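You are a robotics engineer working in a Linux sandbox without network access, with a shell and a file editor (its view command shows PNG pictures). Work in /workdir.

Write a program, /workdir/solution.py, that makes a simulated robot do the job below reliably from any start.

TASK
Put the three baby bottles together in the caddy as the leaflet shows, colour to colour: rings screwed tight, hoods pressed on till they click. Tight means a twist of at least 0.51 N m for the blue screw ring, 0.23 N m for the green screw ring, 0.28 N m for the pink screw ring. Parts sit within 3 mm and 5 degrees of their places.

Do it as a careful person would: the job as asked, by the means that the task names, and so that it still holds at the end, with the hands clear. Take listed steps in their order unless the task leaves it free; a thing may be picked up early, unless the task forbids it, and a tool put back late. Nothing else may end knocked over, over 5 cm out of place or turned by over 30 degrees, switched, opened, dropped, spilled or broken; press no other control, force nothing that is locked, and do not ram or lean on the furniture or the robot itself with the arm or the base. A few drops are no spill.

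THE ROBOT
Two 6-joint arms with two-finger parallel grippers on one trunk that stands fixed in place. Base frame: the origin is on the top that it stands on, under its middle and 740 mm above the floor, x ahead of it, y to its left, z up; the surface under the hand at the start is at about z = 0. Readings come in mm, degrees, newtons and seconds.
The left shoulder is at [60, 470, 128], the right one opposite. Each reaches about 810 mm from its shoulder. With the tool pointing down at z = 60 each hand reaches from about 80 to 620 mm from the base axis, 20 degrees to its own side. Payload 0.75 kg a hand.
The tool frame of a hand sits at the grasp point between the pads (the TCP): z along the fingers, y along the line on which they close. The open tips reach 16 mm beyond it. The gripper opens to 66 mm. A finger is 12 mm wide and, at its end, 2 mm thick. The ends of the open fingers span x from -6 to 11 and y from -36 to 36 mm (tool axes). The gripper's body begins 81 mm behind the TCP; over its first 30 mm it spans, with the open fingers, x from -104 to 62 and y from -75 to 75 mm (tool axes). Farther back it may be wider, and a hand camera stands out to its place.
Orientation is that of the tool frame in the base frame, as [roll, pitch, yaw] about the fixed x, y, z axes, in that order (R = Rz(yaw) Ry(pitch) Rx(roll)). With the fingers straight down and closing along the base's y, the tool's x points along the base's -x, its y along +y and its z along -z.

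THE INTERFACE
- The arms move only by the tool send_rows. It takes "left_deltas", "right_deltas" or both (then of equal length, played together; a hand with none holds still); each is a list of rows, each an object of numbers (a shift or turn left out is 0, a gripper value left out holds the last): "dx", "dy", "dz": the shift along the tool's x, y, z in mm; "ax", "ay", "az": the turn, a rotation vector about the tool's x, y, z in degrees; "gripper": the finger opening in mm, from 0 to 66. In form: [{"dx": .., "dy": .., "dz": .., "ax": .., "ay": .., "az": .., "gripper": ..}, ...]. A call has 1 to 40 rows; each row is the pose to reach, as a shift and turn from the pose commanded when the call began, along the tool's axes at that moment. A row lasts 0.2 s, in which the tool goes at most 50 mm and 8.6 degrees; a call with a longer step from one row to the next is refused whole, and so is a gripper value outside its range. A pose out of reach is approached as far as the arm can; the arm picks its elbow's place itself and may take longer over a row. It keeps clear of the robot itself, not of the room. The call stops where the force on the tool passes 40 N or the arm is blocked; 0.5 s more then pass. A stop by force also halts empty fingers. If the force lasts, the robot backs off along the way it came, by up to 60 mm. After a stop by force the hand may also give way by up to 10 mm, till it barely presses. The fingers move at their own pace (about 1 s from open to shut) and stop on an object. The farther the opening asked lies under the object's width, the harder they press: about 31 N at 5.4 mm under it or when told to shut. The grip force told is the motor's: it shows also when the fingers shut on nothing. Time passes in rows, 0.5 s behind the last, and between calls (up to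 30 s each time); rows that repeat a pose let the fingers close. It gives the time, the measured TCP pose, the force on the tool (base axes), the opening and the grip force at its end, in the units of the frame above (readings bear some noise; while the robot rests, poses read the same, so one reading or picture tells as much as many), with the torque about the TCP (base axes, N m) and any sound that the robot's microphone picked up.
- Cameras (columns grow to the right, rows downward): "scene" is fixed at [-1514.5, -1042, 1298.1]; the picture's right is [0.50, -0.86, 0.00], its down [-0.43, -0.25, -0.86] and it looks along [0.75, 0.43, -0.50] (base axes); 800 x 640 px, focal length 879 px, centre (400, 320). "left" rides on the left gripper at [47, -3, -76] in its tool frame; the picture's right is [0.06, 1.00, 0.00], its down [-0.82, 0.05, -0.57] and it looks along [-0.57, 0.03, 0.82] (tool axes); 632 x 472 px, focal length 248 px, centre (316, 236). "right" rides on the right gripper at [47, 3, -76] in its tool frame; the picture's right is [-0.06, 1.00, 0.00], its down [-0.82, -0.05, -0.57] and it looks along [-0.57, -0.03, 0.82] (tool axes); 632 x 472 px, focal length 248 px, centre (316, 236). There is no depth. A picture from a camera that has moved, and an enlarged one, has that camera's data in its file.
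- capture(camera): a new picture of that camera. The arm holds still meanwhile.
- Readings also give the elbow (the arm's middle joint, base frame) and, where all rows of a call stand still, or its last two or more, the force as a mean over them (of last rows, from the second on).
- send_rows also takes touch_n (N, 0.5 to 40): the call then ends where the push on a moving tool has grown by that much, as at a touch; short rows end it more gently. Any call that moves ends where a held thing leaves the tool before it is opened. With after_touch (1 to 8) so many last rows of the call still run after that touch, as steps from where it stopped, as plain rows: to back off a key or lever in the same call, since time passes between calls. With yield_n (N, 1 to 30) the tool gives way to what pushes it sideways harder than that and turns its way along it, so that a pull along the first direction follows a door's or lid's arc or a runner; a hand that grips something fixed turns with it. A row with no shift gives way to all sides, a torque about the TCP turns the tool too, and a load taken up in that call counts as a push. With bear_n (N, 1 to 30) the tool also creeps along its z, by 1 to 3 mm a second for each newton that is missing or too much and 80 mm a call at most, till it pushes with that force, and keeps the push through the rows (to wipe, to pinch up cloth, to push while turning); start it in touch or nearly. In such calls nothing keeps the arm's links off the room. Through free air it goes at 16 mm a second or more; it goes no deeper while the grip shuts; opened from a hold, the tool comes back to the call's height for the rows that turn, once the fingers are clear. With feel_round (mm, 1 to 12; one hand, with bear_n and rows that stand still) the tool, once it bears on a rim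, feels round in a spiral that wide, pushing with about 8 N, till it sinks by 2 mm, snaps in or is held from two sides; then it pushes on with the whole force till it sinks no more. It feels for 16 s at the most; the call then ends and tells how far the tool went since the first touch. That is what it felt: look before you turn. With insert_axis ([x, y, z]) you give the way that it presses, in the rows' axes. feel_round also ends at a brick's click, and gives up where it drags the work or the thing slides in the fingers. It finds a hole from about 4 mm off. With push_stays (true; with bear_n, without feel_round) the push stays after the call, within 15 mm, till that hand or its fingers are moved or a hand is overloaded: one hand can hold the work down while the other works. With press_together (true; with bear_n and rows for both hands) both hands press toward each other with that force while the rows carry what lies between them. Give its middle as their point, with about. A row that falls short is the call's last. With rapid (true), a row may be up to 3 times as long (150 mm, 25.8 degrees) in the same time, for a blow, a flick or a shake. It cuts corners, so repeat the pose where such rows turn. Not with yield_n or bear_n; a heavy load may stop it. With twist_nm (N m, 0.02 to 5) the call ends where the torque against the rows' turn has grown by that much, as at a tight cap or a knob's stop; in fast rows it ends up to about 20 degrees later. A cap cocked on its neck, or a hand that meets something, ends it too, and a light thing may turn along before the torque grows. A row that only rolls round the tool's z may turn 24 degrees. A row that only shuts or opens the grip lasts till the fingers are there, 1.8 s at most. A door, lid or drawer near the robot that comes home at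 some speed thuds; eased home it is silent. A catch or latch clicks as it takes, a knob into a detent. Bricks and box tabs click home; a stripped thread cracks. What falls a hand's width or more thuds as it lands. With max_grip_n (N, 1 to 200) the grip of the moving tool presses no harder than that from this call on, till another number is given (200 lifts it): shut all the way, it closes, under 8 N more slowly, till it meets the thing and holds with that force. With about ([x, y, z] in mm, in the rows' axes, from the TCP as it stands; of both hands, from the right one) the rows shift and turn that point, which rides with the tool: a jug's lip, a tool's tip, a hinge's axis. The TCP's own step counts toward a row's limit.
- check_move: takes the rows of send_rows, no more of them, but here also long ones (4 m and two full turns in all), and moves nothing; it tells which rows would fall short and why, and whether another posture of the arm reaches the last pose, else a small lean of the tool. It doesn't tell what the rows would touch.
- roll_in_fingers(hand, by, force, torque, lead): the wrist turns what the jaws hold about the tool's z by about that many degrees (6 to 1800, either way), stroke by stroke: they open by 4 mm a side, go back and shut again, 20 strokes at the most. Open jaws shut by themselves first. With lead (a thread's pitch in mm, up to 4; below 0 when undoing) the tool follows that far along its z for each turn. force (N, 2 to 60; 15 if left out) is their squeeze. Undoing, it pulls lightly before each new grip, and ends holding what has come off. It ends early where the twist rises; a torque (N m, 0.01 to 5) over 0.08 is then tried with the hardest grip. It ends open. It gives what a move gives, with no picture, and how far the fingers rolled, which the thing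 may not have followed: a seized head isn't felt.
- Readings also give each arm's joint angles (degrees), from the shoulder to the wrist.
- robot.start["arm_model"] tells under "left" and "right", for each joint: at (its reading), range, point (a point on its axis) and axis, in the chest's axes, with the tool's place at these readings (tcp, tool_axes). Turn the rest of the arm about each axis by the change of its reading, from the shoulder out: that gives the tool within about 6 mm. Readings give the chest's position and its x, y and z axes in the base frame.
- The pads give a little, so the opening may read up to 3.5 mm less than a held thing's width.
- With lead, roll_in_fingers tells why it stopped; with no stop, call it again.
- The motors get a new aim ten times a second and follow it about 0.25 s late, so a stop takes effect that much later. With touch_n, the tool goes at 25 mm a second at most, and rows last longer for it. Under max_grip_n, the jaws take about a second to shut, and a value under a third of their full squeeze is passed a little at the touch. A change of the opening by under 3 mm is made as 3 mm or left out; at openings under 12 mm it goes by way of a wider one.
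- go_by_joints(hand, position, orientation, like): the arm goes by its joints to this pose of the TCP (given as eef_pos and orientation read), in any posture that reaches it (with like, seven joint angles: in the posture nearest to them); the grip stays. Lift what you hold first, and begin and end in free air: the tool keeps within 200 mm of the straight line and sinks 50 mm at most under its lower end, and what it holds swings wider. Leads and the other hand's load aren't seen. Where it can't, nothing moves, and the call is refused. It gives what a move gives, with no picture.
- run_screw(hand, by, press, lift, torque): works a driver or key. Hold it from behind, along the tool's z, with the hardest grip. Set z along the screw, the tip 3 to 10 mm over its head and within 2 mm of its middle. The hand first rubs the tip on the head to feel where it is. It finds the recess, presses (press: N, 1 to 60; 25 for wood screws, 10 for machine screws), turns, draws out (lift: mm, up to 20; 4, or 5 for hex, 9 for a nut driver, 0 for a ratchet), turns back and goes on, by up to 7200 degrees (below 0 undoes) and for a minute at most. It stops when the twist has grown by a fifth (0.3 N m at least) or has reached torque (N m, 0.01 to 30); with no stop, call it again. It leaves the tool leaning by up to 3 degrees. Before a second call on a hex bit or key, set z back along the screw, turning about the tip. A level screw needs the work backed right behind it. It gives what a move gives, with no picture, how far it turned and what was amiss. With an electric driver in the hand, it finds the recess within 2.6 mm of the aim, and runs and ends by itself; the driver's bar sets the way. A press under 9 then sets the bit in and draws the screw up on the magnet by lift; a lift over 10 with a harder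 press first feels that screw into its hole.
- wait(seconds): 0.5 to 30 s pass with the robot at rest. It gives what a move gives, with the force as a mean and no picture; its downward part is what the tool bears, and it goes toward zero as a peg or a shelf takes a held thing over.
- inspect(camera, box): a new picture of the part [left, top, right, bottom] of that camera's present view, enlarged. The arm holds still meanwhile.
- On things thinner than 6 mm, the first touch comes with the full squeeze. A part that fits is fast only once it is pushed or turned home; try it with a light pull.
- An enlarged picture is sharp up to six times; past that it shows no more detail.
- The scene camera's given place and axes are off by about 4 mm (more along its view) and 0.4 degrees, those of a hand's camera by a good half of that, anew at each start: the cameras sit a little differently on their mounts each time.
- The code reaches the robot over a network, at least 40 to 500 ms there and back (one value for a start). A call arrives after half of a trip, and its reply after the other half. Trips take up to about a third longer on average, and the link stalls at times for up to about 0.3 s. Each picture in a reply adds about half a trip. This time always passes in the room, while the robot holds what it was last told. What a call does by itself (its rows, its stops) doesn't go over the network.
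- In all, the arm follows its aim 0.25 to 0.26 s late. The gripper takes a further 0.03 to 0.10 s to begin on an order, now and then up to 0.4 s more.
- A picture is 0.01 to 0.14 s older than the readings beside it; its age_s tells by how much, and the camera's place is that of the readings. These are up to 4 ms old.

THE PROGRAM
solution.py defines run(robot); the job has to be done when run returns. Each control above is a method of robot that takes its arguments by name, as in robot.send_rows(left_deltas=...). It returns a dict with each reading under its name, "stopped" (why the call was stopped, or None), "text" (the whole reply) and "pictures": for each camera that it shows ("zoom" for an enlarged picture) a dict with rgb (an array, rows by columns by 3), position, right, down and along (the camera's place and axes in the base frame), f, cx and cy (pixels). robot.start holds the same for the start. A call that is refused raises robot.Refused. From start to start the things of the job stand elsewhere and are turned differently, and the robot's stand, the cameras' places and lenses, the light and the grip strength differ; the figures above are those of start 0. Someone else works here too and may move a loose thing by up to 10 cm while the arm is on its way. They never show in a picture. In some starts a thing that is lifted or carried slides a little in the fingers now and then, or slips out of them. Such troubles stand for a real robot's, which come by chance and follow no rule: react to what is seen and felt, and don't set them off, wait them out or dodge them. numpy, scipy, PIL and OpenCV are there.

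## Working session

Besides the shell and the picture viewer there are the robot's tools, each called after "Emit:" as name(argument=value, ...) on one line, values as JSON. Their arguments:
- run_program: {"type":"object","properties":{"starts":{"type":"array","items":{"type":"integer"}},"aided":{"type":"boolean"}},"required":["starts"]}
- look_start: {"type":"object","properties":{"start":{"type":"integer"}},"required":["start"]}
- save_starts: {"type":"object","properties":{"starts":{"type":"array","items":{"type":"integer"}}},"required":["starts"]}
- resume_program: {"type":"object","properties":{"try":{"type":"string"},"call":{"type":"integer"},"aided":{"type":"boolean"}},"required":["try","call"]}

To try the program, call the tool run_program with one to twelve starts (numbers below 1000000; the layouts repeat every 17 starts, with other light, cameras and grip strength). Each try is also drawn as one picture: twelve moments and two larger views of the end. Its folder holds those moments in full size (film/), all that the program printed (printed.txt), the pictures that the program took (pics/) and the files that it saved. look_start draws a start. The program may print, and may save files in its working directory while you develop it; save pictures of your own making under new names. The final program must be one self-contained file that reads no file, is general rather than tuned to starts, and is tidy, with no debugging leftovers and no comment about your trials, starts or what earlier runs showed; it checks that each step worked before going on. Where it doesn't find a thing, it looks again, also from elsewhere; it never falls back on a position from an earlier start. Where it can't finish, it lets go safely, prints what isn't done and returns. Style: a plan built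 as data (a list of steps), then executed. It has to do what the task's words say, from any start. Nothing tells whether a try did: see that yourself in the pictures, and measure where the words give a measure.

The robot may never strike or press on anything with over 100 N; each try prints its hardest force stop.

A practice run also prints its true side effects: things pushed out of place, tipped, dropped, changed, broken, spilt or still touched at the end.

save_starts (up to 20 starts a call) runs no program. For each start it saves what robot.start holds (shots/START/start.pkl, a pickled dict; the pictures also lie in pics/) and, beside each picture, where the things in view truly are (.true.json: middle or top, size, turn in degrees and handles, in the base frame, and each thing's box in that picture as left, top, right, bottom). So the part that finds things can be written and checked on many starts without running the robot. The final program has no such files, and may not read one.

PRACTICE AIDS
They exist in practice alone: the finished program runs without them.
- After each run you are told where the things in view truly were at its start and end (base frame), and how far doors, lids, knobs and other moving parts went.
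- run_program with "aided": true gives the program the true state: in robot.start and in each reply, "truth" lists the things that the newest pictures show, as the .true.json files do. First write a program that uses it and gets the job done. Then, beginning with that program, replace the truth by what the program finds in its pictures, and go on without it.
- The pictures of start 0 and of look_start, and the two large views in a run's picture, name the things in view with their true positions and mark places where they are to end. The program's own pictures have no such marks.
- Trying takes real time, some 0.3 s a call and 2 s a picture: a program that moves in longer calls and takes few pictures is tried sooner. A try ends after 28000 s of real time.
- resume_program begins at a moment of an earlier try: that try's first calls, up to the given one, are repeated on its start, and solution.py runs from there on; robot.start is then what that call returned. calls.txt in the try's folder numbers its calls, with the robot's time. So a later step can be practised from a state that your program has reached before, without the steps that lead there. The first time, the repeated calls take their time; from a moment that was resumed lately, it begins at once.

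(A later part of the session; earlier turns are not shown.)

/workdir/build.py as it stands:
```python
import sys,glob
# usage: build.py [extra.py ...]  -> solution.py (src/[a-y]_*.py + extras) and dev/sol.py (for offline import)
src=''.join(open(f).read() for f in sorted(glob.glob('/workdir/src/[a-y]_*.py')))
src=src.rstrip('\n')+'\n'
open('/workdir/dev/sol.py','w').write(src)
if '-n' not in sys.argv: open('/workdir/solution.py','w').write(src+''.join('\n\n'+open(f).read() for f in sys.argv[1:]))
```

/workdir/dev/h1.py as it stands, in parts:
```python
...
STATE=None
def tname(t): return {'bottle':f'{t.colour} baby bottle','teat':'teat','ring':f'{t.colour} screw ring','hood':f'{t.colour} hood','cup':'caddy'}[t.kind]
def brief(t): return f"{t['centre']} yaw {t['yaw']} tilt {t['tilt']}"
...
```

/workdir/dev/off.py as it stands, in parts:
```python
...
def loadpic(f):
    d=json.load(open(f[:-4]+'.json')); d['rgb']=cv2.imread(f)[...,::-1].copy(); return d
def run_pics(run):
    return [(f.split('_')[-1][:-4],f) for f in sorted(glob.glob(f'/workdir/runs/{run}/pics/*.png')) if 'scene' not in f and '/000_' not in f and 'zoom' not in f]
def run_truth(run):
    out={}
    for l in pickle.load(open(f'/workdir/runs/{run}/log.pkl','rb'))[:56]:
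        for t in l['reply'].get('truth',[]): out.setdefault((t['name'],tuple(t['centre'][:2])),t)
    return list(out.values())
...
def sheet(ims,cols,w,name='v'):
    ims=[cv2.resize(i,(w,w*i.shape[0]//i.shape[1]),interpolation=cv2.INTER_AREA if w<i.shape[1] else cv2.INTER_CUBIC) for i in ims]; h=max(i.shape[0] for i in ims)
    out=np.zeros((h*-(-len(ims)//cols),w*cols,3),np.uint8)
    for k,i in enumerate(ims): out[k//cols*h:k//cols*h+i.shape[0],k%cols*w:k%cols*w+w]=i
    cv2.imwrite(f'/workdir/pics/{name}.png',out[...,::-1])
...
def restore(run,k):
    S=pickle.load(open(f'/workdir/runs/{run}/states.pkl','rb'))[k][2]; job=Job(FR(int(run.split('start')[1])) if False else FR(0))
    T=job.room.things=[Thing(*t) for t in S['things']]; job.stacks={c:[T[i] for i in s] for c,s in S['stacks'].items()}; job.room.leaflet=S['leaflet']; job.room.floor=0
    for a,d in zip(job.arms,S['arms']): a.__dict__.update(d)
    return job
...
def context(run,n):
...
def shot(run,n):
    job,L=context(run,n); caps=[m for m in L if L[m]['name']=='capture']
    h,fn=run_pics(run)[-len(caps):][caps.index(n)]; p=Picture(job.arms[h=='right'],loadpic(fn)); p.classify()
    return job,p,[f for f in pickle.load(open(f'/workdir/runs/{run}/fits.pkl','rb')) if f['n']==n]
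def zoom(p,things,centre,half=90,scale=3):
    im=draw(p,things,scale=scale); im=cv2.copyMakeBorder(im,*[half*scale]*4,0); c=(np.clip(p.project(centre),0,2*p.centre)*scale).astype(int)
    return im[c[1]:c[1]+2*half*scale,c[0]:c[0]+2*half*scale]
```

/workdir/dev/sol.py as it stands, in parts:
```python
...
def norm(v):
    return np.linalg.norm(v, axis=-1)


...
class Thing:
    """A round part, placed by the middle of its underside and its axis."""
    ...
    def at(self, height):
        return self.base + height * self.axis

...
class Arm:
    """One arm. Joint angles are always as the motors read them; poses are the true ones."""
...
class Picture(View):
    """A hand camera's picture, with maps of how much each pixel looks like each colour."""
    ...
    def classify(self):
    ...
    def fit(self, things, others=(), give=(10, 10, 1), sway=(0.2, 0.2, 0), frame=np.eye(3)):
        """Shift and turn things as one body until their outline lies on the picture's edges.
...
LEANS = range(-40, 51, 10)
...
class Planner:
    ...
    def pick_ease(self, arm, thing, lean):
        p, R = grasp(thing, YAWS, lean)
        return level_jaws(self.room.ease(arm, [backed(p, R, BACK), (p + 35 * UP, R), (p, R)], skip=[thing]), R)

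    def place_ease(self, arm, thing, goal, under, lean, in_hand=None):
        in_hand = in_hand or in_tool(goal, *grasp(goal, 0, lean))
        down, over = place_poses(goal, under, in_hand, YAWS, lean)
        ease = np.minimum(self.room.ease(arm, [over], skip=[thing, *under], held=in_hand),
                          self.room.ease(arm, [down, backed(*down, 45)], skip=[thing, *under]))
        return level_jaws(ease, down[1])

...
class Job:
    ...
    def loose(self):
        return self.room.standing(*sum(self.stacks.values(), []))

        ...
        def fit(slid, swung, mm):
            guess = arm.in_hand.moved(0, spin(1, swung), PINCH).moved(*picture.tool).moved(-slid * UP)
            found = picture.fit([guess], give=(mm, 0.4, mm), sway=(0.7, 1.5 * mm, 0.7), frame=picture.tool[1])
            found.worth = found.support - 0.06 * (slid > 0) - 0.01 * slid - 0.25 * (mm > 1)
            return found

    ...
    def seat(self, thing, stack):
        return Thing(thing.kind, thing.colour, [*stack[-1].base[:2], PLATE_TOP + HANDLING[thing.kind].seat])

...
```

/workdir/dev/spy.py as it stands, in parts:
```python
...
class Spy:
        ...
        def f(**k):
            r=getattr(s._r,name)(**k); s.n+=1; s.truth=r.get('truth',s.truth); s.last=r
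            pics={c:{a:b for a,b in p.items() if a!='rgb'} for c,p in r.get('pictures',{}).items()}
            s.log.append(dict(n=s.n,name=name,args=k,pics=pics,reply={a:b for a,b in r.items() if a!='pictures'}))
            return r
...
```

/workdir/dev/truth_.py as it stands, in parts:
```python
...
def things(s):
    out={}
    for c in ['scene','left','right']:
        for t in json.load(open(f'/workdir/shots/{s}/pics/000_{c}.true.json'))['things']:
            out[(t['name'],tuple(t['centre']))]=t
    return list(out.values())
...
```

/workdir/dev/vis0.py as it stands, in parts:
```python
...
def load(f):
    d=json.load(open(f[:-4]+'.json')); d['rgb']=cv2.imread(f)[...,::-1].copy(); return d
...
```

```bash
cd /workdir; python3 build.py -n; cat > dev/t22.py <<'E'
from off import *
job,L=context('046_start119',540)
for t in job.room.things: print(t,t.base,t.tilt,t.lost)
print(job.room.leaflet)
P=job.planner
hood=[t for t in job.loose() if t.kind=='hood' and t.colour=='blue'][0]
st=job.stacks['blue']; goal=job.seat(hood,st)
for arm in job.arms:
    print(arm.name,arm.offset,arm.stand[0])
    print(' pick ',[(l,round(P.pick_ease(arm,hood,l).max())) for l in LEANS])
    print(' place',[(l,round(P.place_ease(arm,hood,goal,st,l).max())) for l in LEANS])
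E
cd dev; python3 t22.py; grep -n "TROUBLE\|^==" ../runs/046_start119/printed.txt
```

```text
blue cup [179.6 152.6  10. ] 0.0 False
green cup [179.4 152.5  10. ] 0.0 False
pink cup [167.3 -13.5  10. ] 0.0 False
blue bottle [179.6 152.6  10. ] 0.0 False
blue ring [179.6 152.6 105. ] 0.0 False
blue hood [ 321.3 -191.5    0. ] 0.0 False
green bottle [179.4 152.5  10. ] 0.0 False
green ring [179.4 152.5 105. ] 0.0 False
green hood [ 233.4 -317.7    0. ] 0.0 False
pink bottle [167.3 -13.5  10. ] 0.0 False
pink ring [167.3 -13.5 105. ] 0.0 False
pink hood [  80.5 -337.9    0. ] 0.0 False
teat [179.4 152.5 113. ] 0.0 False
teat [167.3 -13.5 113. ] 0.0 False
teat [179.6 152.6 113. ] 0.0 False
(array([545., 105.,   0.]), array([ 1. , -0.1,  0. ]))
left [ 1.3  0.2 -0.1 -3.4  0.8 -4.4] [ 59.  470.1 127.9]
 pick  [(-40, 15), (-30, -99), (-20, -99), (-10, -99), (0, -99), (10, -99), (20, -99), (30, -99), (40, 19), (50, 19)]
 place [(-40, 0), (-30, 0), (-20, 0), (-10, 0), (0, 0), (10, 0), (20, 0), (30, 0), (40, 0), (50, 0)]
right [-0.2 -0.   0.1 -0.1  2.6 -0.7] [  61.1 -470.1  128.7]
 pick  [(-40, 19), (-30, 18), (-20, 18), (-10, 18), (0, 18), (10, 18), (20, 18), (30, 18), (40, 19), (50, 19)]
 place [(-40, 0), (-30, 0), (-20, -99), (-10, -99), (0, -99), (10, -99), (20, -99), (30, 0), (40, 0), (50, 0)]
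1:== 0 look_around [] n=0 real 0
3:== 1 put ['bottle', 'blue'] n=56 real 136
21:== 2 put ['bottle', 'green'] n=85 real 220
39:== 3 put ['bottle', 'pink'] n=112 real 292
57:== 4 put ['teat', 'blue'] n=137 real 352
73:== 5 put ['teat', 'green'] n=164 real 425
89:== 6 put ['teat', 'pink'] n=190 real 496
109:TROUBLE 222 the teat does not sit in its place
113:TROUBLE 238 the teat is not in the fingers
116:TROUBLE 255 the teat is not in the fingers
131:== 7 put ['ring', 'blue'] n=289 real 749
147:== 8 tighten ['ring', 'blue'] n=316 real 805
160:== 9 put ['ring', 'green'] n=359 real 981
176:== 10 tighten ['ring', 'green'] n=383 real 1040
191:== 11 put ['ring', 'pink'] n=426 real 1230
202:TROUBLE 441 the pink cup is not where it was
229:== 12 tighten ['ring', 'pink'] n=479 real 1376
243:== 13 put ['hood', 'blue'] n=540 real 1592
244:TROUBLE 540 no hand can take the blue hood to its place
245:TROUBLE 543 no hand can take the blue hood to its place
246:TROUBLE 545 no hand can take the blue hood to its place
247:TROUBLE 548 no hand can take the blue hood to its place
248:TROUBLE no hand can take the blue hood to its place
```

```bash
cd /workdir; sed -n 89,132p runs/046_start119/printed.txt | cut -c1-230; sed -n 191,243p runs/046_start119/printed.txt | cut -c1-230
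```

```text
== 6 put ['teat', 'pink'] n=190 real 496
  [193] fit teat locate sup 0.98 seen 1.00 d [ 0.8 -0.1 -0.1] -> [413.3 457.2  19.4] tilt 0.0 | [416.0, 457.0, 20.0] yaw 168.0 tilt 0
  [196] fit teat locate sup 0.91 seen 1.00 d [-0.1  0.5 -0.2] -> [413.2 457.8  19.3] tilt 0.1 | [416.0, 457.0, 20.0] yaw 168.0 tilt 0
  [201] picked teat left lean 20 gap 18.4 | [417.0, 460.0, 56.0] yaw 167.0 tilt 0
  [205] fit teat see_load sup 0.86 seen 0.72 d [-0.3 -0.7  0.5] -> [153.    6.  184.1] tilt 0.1 | [159.0, 6.0, 186.0] yaw 107.0 tilt 0
  [205] fit teat see_load sup 0.64 seen 0.73 d [-0.8 -0.3  1.6] -> [152.5   6.3 182.7] tilt 1.6 | [159.0, 6.0, 186.0] yaw 107.0 tilt 0
  [205] fit teat see_load sup 0.70 seen 0.74 d [-2.  -0.5  1.9] -> [151.3   6.2 180.4] tilt 0.7 | [159.0, 6.0, 186.0] yaw 107.0 tilt 0
  [205] fit teat see_load sup 0.47 seen 0.80 d [ 0.4 -0.3 -0. ] -> [153.7   6.4 176. ] tilt 0.4 | [159.0, 6.0, 186.0] yaw 107.0 tilt 0
  [205] fit teat see_load sup 0.46 seen 0.91 d [ 1.7  0.3 -1.3] -> [154.9   7.  172.3] tilt 0.2 | [159.0, 6.0, 186.0] yaw 107.0 tilt 0
  [205] load [153.    6.  184.1] tilt 0.1 gap 18.4
  [205] fit bottle locate sup 0.57 seen 0.78 d [ 3.2  1.3 -0.1] -> [169.1 -16.3  62.7] tilt 0.1 | [173.0, -19.0, 63.0] yaw 103.0 tilt 0
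  [209] down 3 at [169.1 -16.1 114.4] F [ 3.  -3.2  7.7] | [177.0, -17.0, 135.0] yaw 107.0 tilt 1
  [210] down 2 at [168.6 -17.  112.6] F [ 2.  -2.8  9.3] | [175.0, -18.0, 134.0] yaw 107.0 tilt 8
  [213] placed teat at [169.1 -16.4 132.5] | [167.0, -22.0, 129.0] yaw 106.0 tilt 36
  [216] fit teat locate sup 0.76 seen 1.00 d [-1.3 -1.2  0. ] -> [167.7 -17.5 132.5] tilt 0.1 | [167.0, -22.0, 129.0] yaw 105.0 tilt 37
  [216] fit teat check_top sup 0.37 seen 1.00 d [ 0.1 -0.4  5.4] -> [167.8 -18.  137.9] tilt 1.7 | [167.0, -22.0, 129.0] yaw 105.0 tilt 37
  [219] fit teat locate sup 0.67 seen 0.71 d [-0.5  0.1  0.1] -> [167.2 -17.5 132.6] tilt 0.0 | [167.0, -22.0, 129.0] yaw 105.0 tilt 37
  [219] fit teat check_top sup 0.46 seen 1.00 d [ 1.1 -0.5  6.5] -> [168.4 -18.  139. ] tilt 1.9 | [167.0, -22.0, 129.0] yaw 105.0 tilt 37
  [222] fit teat locate sup 0.74 seen 1.00 d [ 0.7 -0.7 -0.1] -> [168.  -18.6 132.4] tilt 0.2 | [167.0, -22.0, 129.0] yaw 105.0 tilt 37
  [222] fit teat check_top sup 0.53 seen 1.00 d [-0.4 -3.1  7.4] -> [167.5 -21.2 139.9] tilt 2.2 | [167.0, -22.0, 129.0] yaw 105.0 tilt 37
TROUBLE 222 the teat does not sit in its place
  [228] notice teat True [160.6 -21.4 129.2] axis [-0.49 -0.26  0.83] | [167.0, -22.0, 129.0] yaw 105.0 tilt 37
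  [231] fit teat locate sup 0.85 seen 0.94 d [1.4 0.7 0. ] -> [162.  -20.7 129.2] tilt 33.9 | [167.0, -22.0, 129.0] yaw 105.0 tilt 37
  [234] fit teat locate sup 0.86 seen 0.95 d [-0.2 -0.2  0.1] -> [161.9 -20.9 129.3] tilt 33.9 | [167.0, -22.0, 129.0] yaw 105.0 tilt 37
TROUBLE 238 the teat is not in the fingers
  [248] fit teat locate sup 0.71 seen 0.96 d [-3.6 -2.   0. ] -> [158.3 -22.9 129.2] tilt 33.9 | [166.0, -23.0, 128.0] yaw 101.0 tilt 45
  [251] fit teat locate sup 0.73 seen 0.93 d [-0.6 -0.3 -0.2] -> [157.6 -23.2 129. ] tilt 33.9 | [166.0, -23.0, 128.0] yaw 101.0 tilt 45
TROUBLE 255 the teat is not in the fingers
  [265] fit teat locate sup 0.71 seen 0.95 d [ 3.8 -0.8 -0.1] -> [161.4 -24.  129.1] tilt 34.0 | [166.0, -25.0, 128.0] yaw 105.0 tilt 45
  [268] fit teat locate sup 0.76 seen 0.94 d [-0.   0.2 -0.4] -> [161.4 -23.8 128.7] tilt 34.0 | [166.0, -25.0, 128.0] yaw 105.0 tilt 45
  [275] picked teat left lean 50 gap 18.4 | [166.0, -28.0, 167.0] yaw 104.0 tilt 46
  [278] fit teat see_load sup 0.53 seen 0.78 d [-0.5 -0.3  0.6] -> [169.4 -19.1 160. ] tilt 0.4 | [172.0, -21.0, 160.0] yaw 65.0 tilt 13
  [278] fit teat see_load sup 0.63 seen 0.82 d [ 0.1 -0.3  0.6] -> [170.  -19.1 157.5] tilt 0.2 | [172.0, -21.0, 160.0] yaw 65.0 tilt 13
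  [278] fit teat see_load sup 0.57 seen 0.88 d [ 0.5 -0.2 -0.5] -> [170.4 -19.  154. ] tilt 0.2 | [172.0, -21.0, 160.0] yaw 65.0 tilt 13
  [278] fit teat see_load sup 0.63 seen 0.86 d [-0.4 -0.4  1.4] -> [169.5 -19.2 153.3] tilt 0.2 | [172.0, -21.0, 160.0] yaw 65.0 tilt 13
  [278] fit teat see_load sup 0.50 seen 0.93 d [ 0.2 -0.5  0.1] -> [170.1 -19.3 149.5] tilt 0.3 | [172.0, -21.0, 160.0] yaw 65.0 tilt 13
  [278] load [170.  -19.1 157.5] tilt 0.2 gap 18.4
  [278] fit bottle locate sup 0.89 seen 0.41 d [ 0.2 -0.4  0.2] -> [168.1 -18.5  63.1] tilt 0.0 | [172.0, -20.0, 63.0] yaw 111.0 tilt 0
  [283] down 3 at [168.7 -18.4 111.9] F [-2.8  4.4  4. ] | [172.0, -21.0, 134.0] yaw 62.0 tilt 7
  [286] placed teat at [168.1 -18.5 132.5] | [173.0, -21.0, 133.0] yaw 57.0 tilt 0
  [289] fit teat locate sup 0.77 seen 1.00 d [ 0.   0.5 -0. ] -> [168.5 -18.6 132.5] tilt 0.3 | [173.0, -21.0, 133.0] yaw 57.0 tilt 0
  [289] fit teat check_top sup 0.88 seen 0.84 d [ 0.9 -1.1  0.4] -> [169.  -19.1 132.9] tilt 1.9 | [173.0, -21.0, 133.0] yaw 57.0 tilt 0
== 7 put ['ring', 'blue'] n=289 real 749
  [292] fit ring locate sup 0.84 seen 1.00 d [ 0.8 -0.1  0.5] -> [317.4 123.8   8.5] tilt 0.0 | [321.0, 123.0, 8.0] yaw -83.0 tilt 0
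== 11 put ['ring', 'pink'] n=426 real 1230
  [429] fit ring locate sup 0.93 seen 1.00 d [0.7 0.3 0.7] -> [211.8 334.3   8.7] tilt 0.0 | [215.0, 333.0, 8.0] yaw -87.0 tilt 0
  [432] fit ring locate sup 0.97 seen 1.00 d [0.5 0.2 0.8] -> [212.3 334.5   8.8] tilt 0.0 | [215.0, 333.0, 8.0] yaw -87.0 tilt 0
  [437] picked pink ring left lean -10 gap 42.8 | [216.0, 331.0, 45.0] yaw -87.0 tilt 0
  [441] fit ring see_load sup 0.90 seen 0.79 d [0.7 0.4 1.1] -> [201.5  18.8 184.8] tilt 0.6 | [208.0, 17.0, 184.0] yaw 33.0 tilt 1
  [441] fit ring see_load sup 0.89 seen 0.81 d [0.8 0.4 2.5] -> [201.6  18.9 183.6] tilt 0.9 | [208.0, 17.0, 184.0] yaw 33.0 tilt 1
  [441] fit ring see_load sup 0.60 seen 0.81 d [1.4 0.1 2.9] -> [202.2  18.5 181.5] tilt 1.1 | [208.0, 17.0, 184.0] yaw 33.0 tilt 1
  [441] fit ring see_load sup 0.37 seen 0.82 d [1.2 0.3 0.6] -> [202.   18.7 176.7] tilt 0.7 | [208.0, 17.0, 184.0] yaw 33.0 tilt 1
  [441] fit ring see_load sup 0.28 seen 0.84 d [0.8 0.3 0.2] -> [201.7  18.8 173.8] tilt 0.5 | [208.0, 17.0, 184.0] yaw 33.0 tilt 1
  [441] load [201.5  18.8 184.8] tilt 0.6 gap 42.8
  [441] fit teat locate sup 0.33 seen 0.96 d [-1.8  2.9  0.1] -> [166.4 -15.1 132.6] tilt 0.0 | [173.0, -18.0, 133.0] yaw 57.0 tilt 0
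TROUBLE 441 the pink cup is not where it was
  [446] fit ring see_load sup 0.91 seen 0.79 d [0.  0.  0.1] -> [299.9  30.6  25.1] tilt 0.6 | [306.0, 29.0, 24.0] yaw 33.0 tilt 0
  [446] fit ring see_load sup 0.88 seen 0.80 d [0.1 0.1 1.7] -> [300.   30.7  24.2] tilt 0.1 | [306.0, 29.0, 24.0] yaw 33.0 tilt 0
  [446] fit ring see_load sup 0.76 seen 0.81 d [0.3 0.1 3.1] -> [300.2  30.7  23.1] tilt 0.7 | [306.0, 29.0, 24.0] yaw 33.0 tilt 0
  [446] fit ring see_load sup 0.46 seen 0.82 d [0.4 0.2 0.6] -> [300.2  30.8  18.1] tilt 0.6 | [306.0, 29.0, 24.0] yaw 33.0 tilt 0
  [446] fit ring see_load sup 0.35 seen 0.83 d [0.3 0.1 0.5] -> [300.2  30.7  15.5] tilt 0.1 | [306.0, 29.0, 24.0] yaw 33.0 tilt 0
  [446] load [299.9  30.6  25.1] tilt 0.6 gap 42.8
  [448] down 3 at [299.4  29.7  11.2] F [ 2.8 -2.5  4.2] | [306.0, 28.0, 19.0] yaw 33.0 tilt 0
  [449] down 3 at [298.7  30.9   3.1] F [ 0.4 -2.7  4.1] | [305.0, 29.0, 11.0] yaw 33.0 tilt 0
  [450] down 2 at [299.3  30.8   0.5] F [-8.3 12.3  3.5] | [306.0, 29.0, 8.0] yaw 33.0 tilt 0
  [452] placed pink ring at [300.  30.   8.] | [307.0, 25.0, 8.0] yaw 33.0 tilt 0
  [455] notice pink ring True [301.9  25.8   8. ] axis [0. 0. 1.] | [307.0, 25.0, 8.0] yaw 33.0 tilt 0
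  [458] fit ring locate sup 0.87 seen 1.00 d [0.4 0.6 0.3] -> [302.3  26.4   8.3] tilt 0.0 | [307.0, 25.0, 8.0] yaw 33.0 tilt 0
  [461] fit ring locate sup 0.91 seen 1.00 d [0.3 0.3 0.4] -> [302.6  26.7   8.4] tilt 0.0 | [307.0, 25.0, 8.0] yaw 33.0 tilt 0
  [466] picked pink ring left lean 10 gap 43.0 | [309.0, 26.0, 47.0] yaw 34.0 tilt 0
  [469] fit ring see_load sup 0.89 seen 0.81 d [ 0.3 -0.2  0.4] -> [157.5  42.3 186.4] tilt 0.9 | [162.0, 42.0, 186.0] yaw -47.0 tilt 0
  [469] fit ring see_load sup 0.89 seen 0.81 d [-0.1 -0.3  2.1] -> [157.   42.2 185.6] tilt 1.4 | [162.0, 42.0, 186.0] yaw -47.0 tilt 0
  [469] fit ring see_load sup 0.80 seen 0.82 d [-0.8 -0.5  3.3] -> [156.4  42.  184.3] tilt 2.0 | [162.0, 42.0, 186.0] yaw -47.0 tilt 0
  [469] fit ring see_load sup 0.25 seen 0.86 d [ 0.1 -0.  -0.5] -> [157.3  42.5 178. ] tilt 0.1 | [162.0, 42.0, 186.0] yaw -47.0 tilt 0
  [469] fit ring see_load sup 0.24 seen 0.87 d [-0.6 -0.1  0.4] -> [156.5  42.4 176.4] tilt 0.4 | [162.0, 42.0, 186.0] yaw -47.0 tilt 0
  [469] load [157.5  42.3 186.4] tilt 0.9 gap 43.0
  [469] fit teat locate sup 0.69 seen 1.00 d [-0.3 -0.3 -0. ] -> [167.8 -16.3 132.5] tilt 0.4 | [173.0, -18.0, 133.0] yaw 57.0 tilt 0
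  [473] down 3 at [166.  -15.3 116.6] F [ 0.6 -3.1  4.5] | [172.0, -17.0, 125.0] yaw -46.0 tilt 1
  [474] down 3 at [166.1 -15.4 110.8] F [ 4.  -8.1 17.7] | [172.0, -17.0, 119.0] yaw -46.0 tilt 0
  [476] placed pink ring at [167.1 -16.  119. ] | [172.0, -17.0, 119.0] yaw -46.0 tilt 0
  [479] fit ring locate sup 0.85 seen 1.00 d [ 0.5  0.2 -0. ] -> [167.6 -15.8 119. ] tilt 0.0 | [172.0, -17.0, 119.0] yaw -46.0 tilt 0
  [479] fit ring check_top sup 0.96 seen 0.82 d [ 0.  -0.2 -0.1] -> [167.6 -16.  118.9] tilt 0.4 | [172.0, -17.0, 119.0] yaw -46.0 tilt 0
== 12 tighten ['ring', 'pink'] n=479 real 1376
  [479] screwing left lean 10 260.0..130.0 wedge 190.0 [ 0.07  1.   -0.  ]
  [482] fit ring locate sup 0.76 seen 1.00 d [-0.3  1.  -0.1] -> [167.2 -14.9 118.9] tilt 0.0 | [172.0, -17.0, 119.0] yaw -46.0 tilt 0
  [526] wrench push [ -0.  -0. -15.] T [0.11 0.   0.02] Tz 0.04 F [-3.   5.4 12.5] 14 ringz 113.0 rel 22 byaw 41.0 tilt 0 cad [178.0, 67.0] -94.0 
  [527] wrench push [  0.   5. -20.] T [ 0.38 -0.13 -0.12] Tz -0.07 F [  4.9 -21.7  15.9] 27 ringz 115.0 rel 22 byaw 40.0 tilt 12 cad [178.0, 69.0] -94.0 
  [528] wrench push [  0.   5. -20.] T [-0.21 -0.16  0.33] Tz 0.23 F [-3.3  2.  16.6] 17 ringz 115.0 rel 19 byaw 40.0 tilt 11 cad [178.0, 69.0] -94.0 
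  [529] wrench push [  0.   5. -20.] T [-0.16 -0.05  0.43] Tz 0.36 F [-4.1  2.2 15.1] 16 ringz 115.0 rel 18 byaw 39.0 tilt 11 cad [178.0, 69.0] -94.0 
  [530] wrench push [  0.   5. -20.] T [-0.14 -0.07  0.49] Tz 0.42 F [-3.9  3.5 13.3] 14 ringz 115.0 rel 17 byaw 38.0 tilt 11 cad [178.0, 69.0] -94.0 
  [531] wrench push [  0.   5. -20.] T [0.12 0.07 0.41] Tz 0.43 F [-1.6 -3.2 18.7] 19 ringz 115.0 rel 17 byaw 37.0 tilt 11 cad [178.0, 69.0] -94.0 
  [532] wrench push [  0.   5. -20.] T [0.31 0.12 0.39] Tz 0.46 F [-0.4 -3.  20.3] 21 ringz 115.0 rel 16 byaw 37.0 tilt 11 cad [178.0, 69.0] -94.0 
  [533] wrench push [  0.   5. -20.] T [ 0.13 -0.02  0.6 ] Tz 0.59 F [-3.6 -0.9 17.2] 18 ringz 115.0 rel 15 byaw 36.0 tilt 11 cad [178.0, 69.0] -94.0 
  [534] wrench push [ -0.  -0. -12.] T [-0.65  0.07  0.07] Tz -0.05 F [-3.6 12.5  6.3] 14 ringz 113.0 rel 16 byaw 36.0 tilt 2 cad [178.0, 69.0] -94.0 
  [540] fit ring locate sup 0.84 seen 1.00 d [ 0.1  1.3 -0. ] -> [167.3 -13.6 113. ] tilt 0.0 | [172.0, -15.0, 113.0] yaw 52.0 tilt 0
  [540] fit ring check_top sup 0.96 seen 0.78 d [ 0.1 -0.2 -0.3] -> [167.4 -13.8 112.7] tilt 1.3 | [172.0, -15.0, 113.0] yaw 52.0 tilt 0
== 13 put ['hood', 'blue'] n=540 real 1592
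```

```bash
cd /workdir; cat dev/see.py; python3 dev/see.py locate 110 046_start119:205 046_start119:441 046_start119:469 046_start119:278
```

```text
import sys; sys.path.insert(0,'/workdir/dev')
from off import *
# see.py who half run:n ...   overlay of the best fit of that kind
who,half=sys.argv[1],int(sys.argv[2]); ims=[]
for a in sys.argv[3:]:
    run,n=a.split(':'); job,p,F=shot(run,int(n)); F=[f for f in F if f['who']==who]
    print(a,[round(f['sup'],2) for f in F])
    for f in ([F[0]] if len(F)==1 else [F[0],max(F[1:],key=lambda f:f['sup'])]):
        T=[Thing(*t) for t in f['got']]; ims.append(zoom(p,T,T[-1].middle,half))
sheet(ims,min(len(ims),4),330)
046_start119:205 [np.float64(0.57)]
046_start119:441 [np.float64(0.33)]
046_start119:469 [np.float64(0.69)]
046_start119:278 [np.float64(0.89)]
```

View /workdir/pics/v.png

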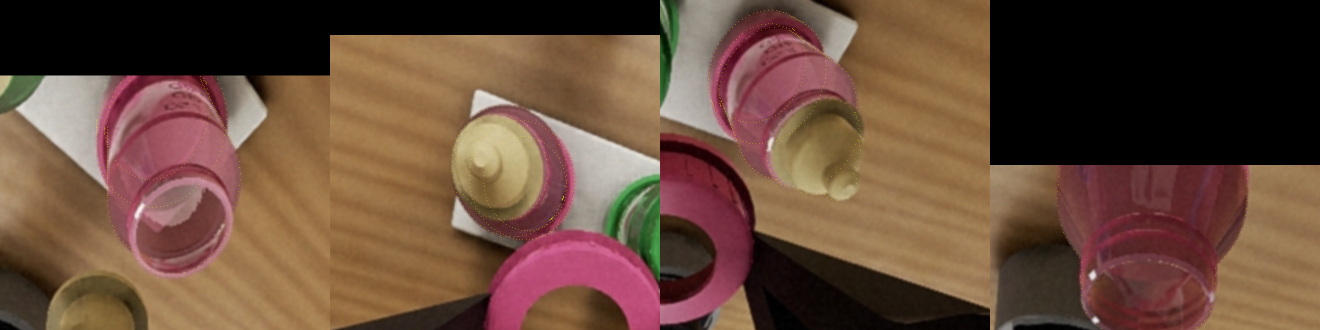

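```bash
cd /workdir; cat > dev/t23.py <<'E'
from off import *
ims=[]
for n in (205,441):
    job,p,F=shot('046_start119',n); f=[f for f in F if f['who']=='locate'][0]
    T=[Thing(*t) for t in f['things']]; O=[Thing(*t) for t in f['others']]
    print(n,p.arm.name,p.q,p.eye,[ (t['name'],t['centre'],t['tilt']) for t in f['truth'] if 'pink b' in t['name'] or 'caddy' in t['name']])
    for give,sway in (((6,6,.5),(.2,.2,5)),((6,6,3),(.2,.2,5)),((6,6,3),(1.5,1.5,5)),((6,6,.5),(1.5,1.5,5))):
        r=p.fit(T,O,give,sway); print(give,sway,round(r.support,2),r.things[-1].middle,r.thing.base,r.thing.tilt)
    G=[Thing(*t) for t in f['got']]; ims.append(zoom(p,G,G[1].middle,70,5))
sheet(ims,2,700)
E
cd dev; python3 t23.py
```

```text
205 left [ 69.1  19.5  72.4  23.1  84.1 -76.6] [209.8  43.1 246.9] [('bottle caddy', [179.0, 65.0, 17.0], 0), ('pink baby bottle', [173.0, -19.0, 63.0], 0), ('pink bottle hood', [88.0, -339.0, 26.0], 0)]
(6, 6, 0.5) (0.2, 0.2, 5) 0.57 [169.1 -16.3  62.7] [169.1 -16.4   9.9] 0.12163430496581797
(6, 6, 3) (0.2, 0.2, 5) 0.6 [168.9 -16.7  61.8] [168.8 -16.8   9. ] 0.10247523828287633
(6, 6, 3) (1.5, 1.5, 5) 0.66 [168.4 -17.1  62.7] [167.4 -18.6   9.8] 1.9234354155451299
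(6, 6, 0.5) (1.5, 1.5, 5) 0.61 [168.3 -17.3  62.8] [167.1 -19.2  10. ] 2.4152955438598998
441 left [66.8 25.3 60.5 13.  95.9 83.4] [174.6   8.8 278.5] [('bottle caddy', [178.0, 67.0, 17.0], 0), ('pink baby bottle', [173.0, -17.0, 63.0], 0), ('pink bottle hood', [88.0, -339.0, 26.0], 0)]
(6, 6, 0.5) (0.2, 0.2, 5) 0.33 [166.4 -15.1 132.6] [166.3 -15.1  10.1] 0.030661384764498197
(6, 6, 3) (0.2, 0.2, 5) 0.34 [166.5 -15.  133.3] [166.4 -15.   10.8] 0.0386280383525668
(6, 6, 3) (1.5, 1.5, 5) 0.36 [166.7 -14.9 133.5] [166.1 -14.9  11. ] 0.25856155558397653
(6, 6, 0.5) (1.5, 1.5, 5) 0.36 [166.6 -15.2 132.6] [166.2 -14.7  10.1] 0.2868388019558117
```

View /workdir/pics/v.png

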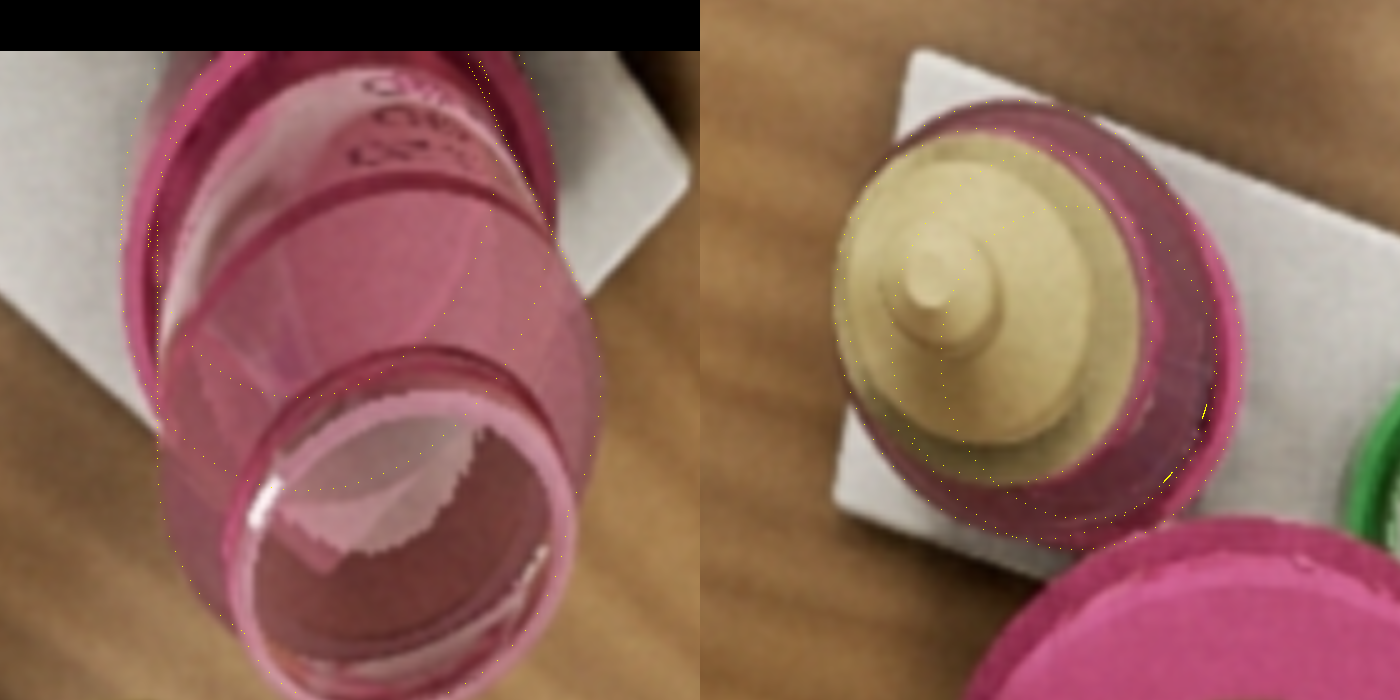

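```bash
cd /workdir; cat > dev/dbg.py <<'E'
from off import *
import sol,sys
def fitdbg(p,*a,**k):
    cap={}
    def tr(fr,ev,arg):
        if fr.f_code.co_name!='fit': return None
        def loc(fr,ev,arg):
            if ev=='return': cap.update(fr.f_locals)
            return loc
        return loc
    sys.settrace(tr); r=p.fit(*a,**k); sys.settrace(None); return r,cap
def dbgim(p,r,c,half=70,scale=5):
    im=cv2.resize((p.tone**2).astype(np.uint8),None,fx=scale,fy=scale,interpolation=cv2.INTER_CUBIC)
    for u,ag,cl,fo in zip(c['pixels'],c['agree'],c['clear'],c['found']):
        cv2.circle(im,tuple((u*scale).astype(int)),2,(0,0,0) if not cl else (0,255,0) if ag>.6 else (255,255,0) if ag>0 else (0,128,255) if fo>0 else (255,255,255),-1)
    im=cv2.copyMakeBorder(im,*[half*scale]*4,0); k=(np.clip(c['pixels'].mean(0),0,2*p.centre)*scale).astype(int)
    return im[k[1]:k[1]+2*half*scale,k[0]:k[0]+2*half*scale]
if __name__=='__main__':
    who=sys.argv[1]; ims=[]
    for a in sys.argv[3:]:
        run,n=a.split(':'); job,p,F=shot(run,int(n)); f=[f for f in F if f['who']==who][0]
        r,c=fitdbg(p,[Thing(*t) for t in f['things']],[Thing(*t) for t in f['others']],*f['a'],**f['k'])
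        print(a,r.support,r.seen,c['swell'],[(i,(c['owner']==i).sum(),c['agree'][c['owner']==i].mean().round(2)) for i in set(c['owner'])])
        ims.append(dbgim(p,r,c,int(sys.argv[2])))
    sheet(ims,min(len(ims),3),min(700,1400//min(len(ims),3)))
E
cd dev; python3 dbg.py locate 70 046_start119:205 046_start119:441
```

```text
046_start119:205 0.5709459459459459 0.783068783068783 -0.28644965905509595 [(np.int64(0), np.int64(56), np.float64(0.44)), (np.int64(1), np.int64(92), np.float64(0.65))]
046_start119:441 0.3337082671992322 0.9641025641025641 0.5001981483871715 [(np.int64(0), np.int64(43), np.float64(0.47)), (np.int64(1), np.int64(145), np.float64(0.29))]
```

View /workdir/pics/v.png

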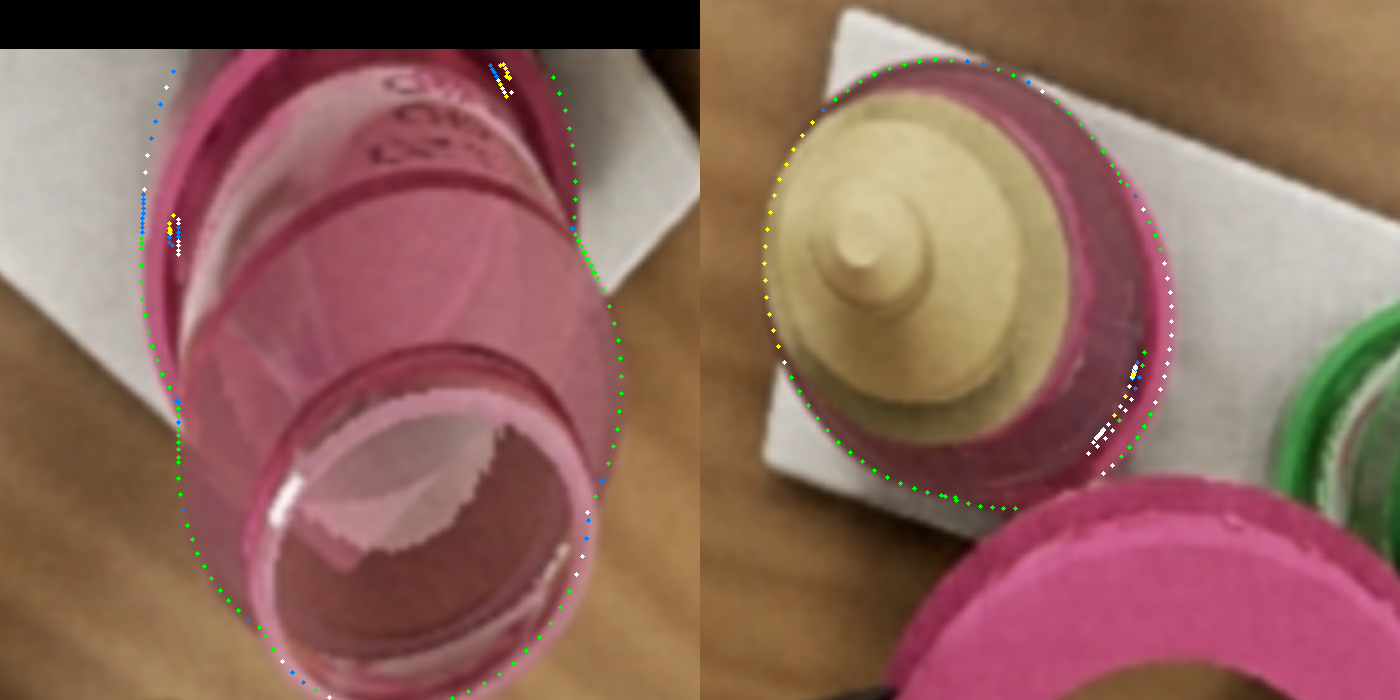

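```bash
cd /workdir; cat dev/t21.py; ls runs | tail -40; ls runs/04*/fits.pkl | wc -l; df -h /workdir | tail -1
```

```text
import sys; sys.path.insert(0,'/workdir/dev')
from off import *
for f in sorted(sum((glob.glob(f'runs/{p}*/fits.pkl') for p in sys.argv[1:]),[])):
    run=f.split('/')[1]
    for x in pickle.load(open(f,'rb')):
        if x['who'] in('check_top','locate') and x['things'][-1][0]=='teat' and x['things'][-1][2][2]>50:
            job,p,F=shot(run,x['n']); T=[Thing(*t) for t in x['things']]; r=p.fit(T,[Thing(*t) for t in x['others']],*x['a'],**x['k']); o=Thing(*x['got'][-1])
            tr=min([t for t in x['truth'] if 'teat' in t['name']],key=lambda t:norm(t['centre']-o.middle))
            print(run,x['n'],x['who'],f"sup {x['sup']:.2f}->{r.support:.2f} tilt {tr['tilt']}: {o.tilt:.1f}->{r.things[-1].tilt:.1f}",o.middle-tr['centre'],r.things[-1].middle-o.middle)
026_start23
026_start25
026_start28
026_start32
026_start33
028_start14
029_start14
030_start14
031_start14
032_start14
033_start14
034_start14
035_start14
036_start14
037_start14
038_start14
039_start14
040_start14
041_start14
042_start14
043_start102
043_start103
043_start104
043_start105
043_start106
043_start107
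043_start108
043_start109
043_start110
043_start111
043_start112
043_start113
044_start0
045_start0
046_start119
046_start122
046_start125
046_start127
046_start131
046_start132
14
/dev/vda        252G  2.5G   79G   4% /
```

```bash
cd /workdir; cat > dev/cache.py <<'E'
import sys; sys.path.insert(0,'/workdir/dev')
from off import *
import os
def cases(run):
    fn=f'/tmp/cases_{run}.pkl'
    if os.path.exists(fn): return pickle.load(open(fn,'rb'))
    F=pickle.load(open(f'/workdir/runs/{run}/fits.pkl','rb')); st=pickle.load(open(f'/workdir/runs/{run}/states.pkl','rb'))
    L={l['n']:l for l in pickle.load(open(f'/workdir/runs/{run}/log.pkl','rb'))}
    caps=[m for m in L if L[m]['name']=='capture']; pics=run_pics(run)[-len(caps):]; out=[]
    for n in sorted({f['n'] for f in F}):
        if n not in caps: continue
        h,file=pics[caps.index(n)]; k=max(k for k in st if st[k][0]<=n); fs=[f for f in F if f['n']==n]
        out.append(dict(run=run,n=n,file=file,arm=dict(st[k][2]['arms'][h=='right'],gap=fs[0]['gap']),fits=fs,step=k))
    pickle.dump(out,open(fn,'wb')); return out
def picture(c):
    a=Arm.__new__(Arm); a.__dict__.update(c['arm'],load=None,in_hand=None); p=Picture(a,loadpic(c['file'])); p.classify(); return p
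def allcases(*pre): return [c for p in pre for f in sorted(glob.glob(f'/workdir/runs/{p}*/fits.pkl')) for c in cases(f.split('/')[3])]
TH=lambda ts:[Thing(*t) for t in ts]
def true_of(f,t):
    nm={'bottle':f'{t.colour} baby bottle','teat':'teat','ring':f'{t.colour} screw ring','hood':f'{t.colour} bottle hood'}[t.kind]
    c=[x for x in f['truth'] if all(w in x['name'] for w in nm.split())]
    return min(c,key=lambda x:norm(np.array(x['centre'])-t.middle)) if c else None
E
cat > dev/t24.py <<'E'
from cache import *
# relative error between held part and stack in the placing pictures
out=[]
for c in allcases('043','044','045','046'):
    sl=[f for f in c['fits'] if f['who']=='see_load']; lo=[f for f in c['fits'] if f['who']=='locate']
    if not sl or not lo or len(lo[0]['things'])<2: continue
    f=lo[0]; p=picture(c); T=TH(f['things']); O=TH(f['others']); held=O[-1]
    th,tb=true_of(f,held),true_of(f,T[1])
    if not th or not tb: continue
    eh=(held.middle-th['centre'])[:2]; row=[]
    r=p.fit(T,O,(6,6,.5),(.2,.2,5)); row.append((r.support,*(r.things[1].middle-tb['centre'])[:2]-eh))
    r2=p.fit(r.things[1:],O+[r.things[0]],(2,2,.5),(.2,.2,0)); row.append((r2.support,*(r2.things[0].middle-tb['centre'])[:2]-eh))
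    r3=p.fit(r.things,O,(3,3,.5),(1.5,1.5,0)); row.append((r3.support,*(r3.things[1].at(105)-tb['centre'])[:2]-eh))
    out.append(row); print(c['run'],c['n'],held.kind,f"{f['sup']:.2f}",*[f'| {s:.2f} {x:5.1f} {y:5.1f}' for s,x,y in row])
out=np.array(out); print(len(out),'sup',out[...,0].mean(0)*100,'min',out[...,0].min(0)*100,'rms',np.sqrt((out[...,1:]**2).sum(-1).mean(0))*10,'max',norm(out[...,1:]).max(0))
E
cd dev; time python3 t24.py | tail -70
```

```text
043_start102 504 hood 0.91 | 0.91  -0.3   0.1 | 0.78  -0.3   0.0 | 0.93  -0.4  -0.0
043_start103 153 teat 0.77 | 0.77   1.7  -4.0 | 0.47   1.7  -4.0 | 0.78   1.7  -3.9
043_start103 156 teat 0.77 | 0.77   1.7  -4.0 | 0.44   6.1  -2.3 | 0.73   1.7  -3.4
043_start103 191 teat 0.81 | 0.81   0.1   0.2 | 0.67  -3.4  -6.4 | 0.82   0.2   0.2
043_start103 219 teat 0.85 | 0.85  -0.4   0.3 | 0.70  -0.9   0.7 | 0.84  -1.3   0.7
043_start103 243 teat 0.79 | 0.79   0.5   1.5 | 0.60   0.3   1.4 | 0.81  -0.1   1.3
043_start103 268 ring 0.97 | 0.97  -0.9   0.4 | 0.88  -0.8   0.6 | 0.97  -0.3   1.2
043_start103 342 ring 0.79 | 0.84  -1.5  -0.4 | 0.76  -1.5  -0.3 | 0.82  -1.9  -0.2
043_start103 421 ring 0.70 | 0.70   0.8  -1.3 | 0.59   1.0  -1.6 | 0.70   0.9  -1.4
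043_start103 512 hood 0.78 | 0.78  -0.6   0.4 | 0.41   0.9  -1.9 | 0.77  -1.0   1.2
043_start103 549 hood 0.75 | 0.75   0.2   1.6 | 0.51   0.5   0.2 | 0.74   0.0   2.0
043_start103 589 hood 0.55 | 0.55  -0.3  -1.1 | 0.47  -0.4  -1.2 | 0.59  -0.7  -1.3
043_start108 159 teat 0.81 | 0.81   1.0   0.3 | 0.60   1.0   0.5 | 0.82   0.5   0.9
043_start108 182 teat 0.58 | 0.58   0.8   0.3 | 0.66   6.5   3.7 | 0.60   0.1  -0.0
043_start113 164 teat 0.86 | 0.86  -0.8   2.7 | 0.67  -0.9   2.9 | 0.82  -0.8   2.9
043_start113 186 teat 0.76 | 0.76   1.0   2.4 | 0.53   1.1   2.3 | 0.76   1.2   2.1
043_start113 224 teat 0.76 | 0.76   0.4   0.8 | 0.39  -0.7  -3.6 | 0.77   0.2   0.3
043_start113 249 teat 0.69 | 0.69   0.8   0.2 | 0.51  -0.3   5.3 | 0.63   0.9   1.3
043_start113 284 ring 0.72 | 0.72  -0.5   1.0 | 0.73  -0.6   0.9 | 0.78  -0.3   1.1
043_start113 394 ring 0.67 | 0.67   0.4   1.2 | 0.37   0.8   2.3 | 0.62   0.0   1.3
043_start113 467 ring 0.69 | 0.69   0.5  -0.7 | 0.49   4.9   3.9 | 0.64   0.3   0.3
046_start119 154 teat 0.62 | 0.62  -1.0   0.1 | 0.60  -0.8   0.1 | 0.67  -0.8  -0.0
046_start119 178 teat 0.60 | 0.60  -0.5  -0.0 | 0.48  -4.4   3.3 | 0.69   0.2   0.3
046_start119 205 teat 0.57 | 0.57   2.1   2.7 | 0.45   2.1   3.4 | 0.67   2.4   3.4
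046_start119 278 teat 0.89 | 0.89  -1.9  -0.4 | 0.89  -1.7  -0.4 | 0.89  -1.8  -0.5
046_start119 304 ring 0.75 | 0.75  -0.3  -0.0 | 0.70   4.8  -4.5 | 0.69  -0.4   0.6
046_start119 373 ring 0.93 | 0.93   0.9   0.3 | 0.93   0.9   0.3 | 0.93   0.9   0.3
046_start119 441 ring 0.33 | 0.33  -0.1   0.1 | 0.26  -0.1   0.2 | 0.35  -0.0  -0.0
046_start119 469 ring 0.69 | 0.69  -1.1   0.6 | 0.54  -1.0   0.3 | 0.73  -0.5  -0.0
046_start122 159 teat 0.71 | 0.71   1.5   0.7 | 0.50   1.2   0.7 | 0.73   1.0   0.9
046_start122 185 teat 0.62 | 0.62   1.6   0.3 | 0.55   0.9   5.1 | 0.61   0.9   0.7
046_start122 211 teat 0.95 | 0.95  -0.1   0.5 | 0.88  -0.2  -0.1 | 0.95  -0.8  -0.1
046_start122 240 ring 0.59 | 0.59   0.8  -0.2 | 0.42   3.9   4.1 | 0.59   1.4   0.7
046_start122 321 ring 0.64 | 0.64   1.3   0.0 | 0.52   1.4   0.0 | 0.63   1.3   0.6
046_start122 395 ring 0.85 | 0.85  -0.2   0.6 | 0.86  -0.2   0.7 | 0.89  -0.0   0.8
046_start122 483 hood 0.60 | 0.60   1.3  -1.2 | 0.45   0.9  -0.8 | 0.63   1.0  -1.5
046_start122 525 hood 0.66 | 0.66   0.7  -0.1 | 0.50   0.1   0.4 | 0.68   0.7  -0.4
046_start122 565 hood 0.58 | 0.58  -0.5  -0.0 | 0.58  -0.7   0.2 | 0.64  -1.0  -0.2
046_start125 160 teat 0.82 | 0.82   1.3   0.9 | 0.60   1.1   0.8 | 0.84   0.7   0.7
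046_start125 184 teat 0.74 | 0.74  -0.7   0.2 | 0.34   3.0  -2.4 | 0.65  -0.8  -0.3
046_start125 209 teat 0.60 | 0.60   0.3   0.2 | 0.42   2.6   4.6 | 0.60   0.3  -0.1
046_start125 234 ring 0.47 | 0.47   0.6  -0.2 | 0.53   7.9   2.5 | 0.52   1.0   0.2
046_start127 153 teat 0.71 | 0.71   0.0  -0.5 | 0.64   0.1  -0.5 | 0.77   0.0  -0.1
046_start127 184 teat 0.74 | 0.74   1.2   2.5 | 0.49   1.3   2.5 | 0.75   1.4   2.5
046_start127 209 teat 0.67 | 0.67   1.7   1.7 | 0.43   0.4   4.4 | 0.63   1.4   1.9
046_start127 234 ring 0.76 | 0.76   1.2   0.1 | 0.70   1.2   0.1 | 0.83   1.4   0.5
046_start127 385 ring 0.58 | 0.58  -1.4   4.6 | 0.73  -0.9   4.6 | 0.58  -1.3   4.3
046_start127 458 ring 0.65 | 0.65   0.0  -0.5 | 0.18  -0.5   3.7 | 0.64  -0.2   0.6
046_start127 570 hood 0.85 | 0.85   0.9  -0.2 | 0.62   0.7  -0.3 | 0.84   0.9  -0.2
046_start127 587 hood 0.81 | 0.81   1.8   0.1 | 0.70   1.8   0.0 | 0.80   1.7   0.3
046_start127 602 hood 0.73 | 0.73   1.6  -1.1 | 0.65   1.7  -0.9 | 0.72   1.8  -0.9
046_start127 647 hood 0.71 | 0.71   0.1  -1.2 | 0.47   0.4  -1.6 | 0.70   0.6  -1.6
046_start127 688 hood 0.64 | 0.64  -0.9   0.0 | 0.45   1.5   1.6 | 0.69  -1.0  -0.1
046_start131 153 teat 0.74 | 0.74  -0.9   0.4 | 0.55  -1.0   0.8 | 0.71  -1.0   1.3
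046_start131 177 teat 0.79 | 0.79  -0.5  -0.8 | 0.33  -0.0   3.1 | 0.71  -0.3  -0.6
046_start131 202 teat 0.66 | 0.66   0.9  -0.5 | 0.70   6.9   0.2 | 0.69   0.9   0.1
046_start131 241 ring 0.69 | 0.69  -0.5  -0.4 | 0.72  -4.1   3.9 | 0.64  -0.4   0.2
046_start131 349 ring 0.67 | 0.67  -0.2  -0.5 | 0.59  -0.5   5.9 | 0.66  -0.3  -0.3
046_start131 419 ring 0.50 | 0.50   0.6  -0.2 | 0.46   1.5   1.9 | 0.46   0.6   0.7
046_start131 496 hood 0.65 | 0.65  -1.4  -0.3 | 0.46  -0.8  -0.1 | 0.64  -1.0  -0.2
046_start132 151 teat 0.78 | 0.78   2.2   1.1 | 0.58   2.3   1.3 | 0.79   2.2   1.6
046_start132 176 teat 0.62 | 0.62   1.0   0.3 | 0.67   7.0   3.2 | 0.63   1.2   0.4
046_start132 202 teat 0.73 | 0.73  -0.1   0.3 | 0.51  -0.7   5.3 | 0.73  -0.0   0.3
046_start132 226 ring 0.48 | 0.48   0.5  -0.2 | 0.80  -4.8  -0.9 | 0.45   0.4   0.6
046_start132 320 ring 0.83 | 0.83   0.2   0.8 | 0.62   0.4   0.7 | 0.85   0.4   0.7
046_start132 390 ring 0.62 | 0.62  -0.2  -0.7 | 0.73   3.8   4.1 | 0.62  -0.5  -1.2
046_start132 466 hood 0.86 | 0.86   0.7  -0.4 | 0.69   0.7  -0.3 | 0.86   0.6  -0.2
046_start132 506 hood 0.59 | 0.59  -1.0  -0.5 | 0.48  -4.1   1.5 | 0.63  -0.9  -0.7
046_start132 553 hood 0.60 | 0.60  -0.8   0.2 | 0.66   0.4  -0.4 | 0.65  -0.5   0.1
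78 sup [70.7 57.5 70.7] min [33.4 18.4 35. ] rms [16.  37.3 16.2] max [4.8 8.3 4.5]
real	0m25.535s
user	0m24.460s
sys	0m1.512s
```

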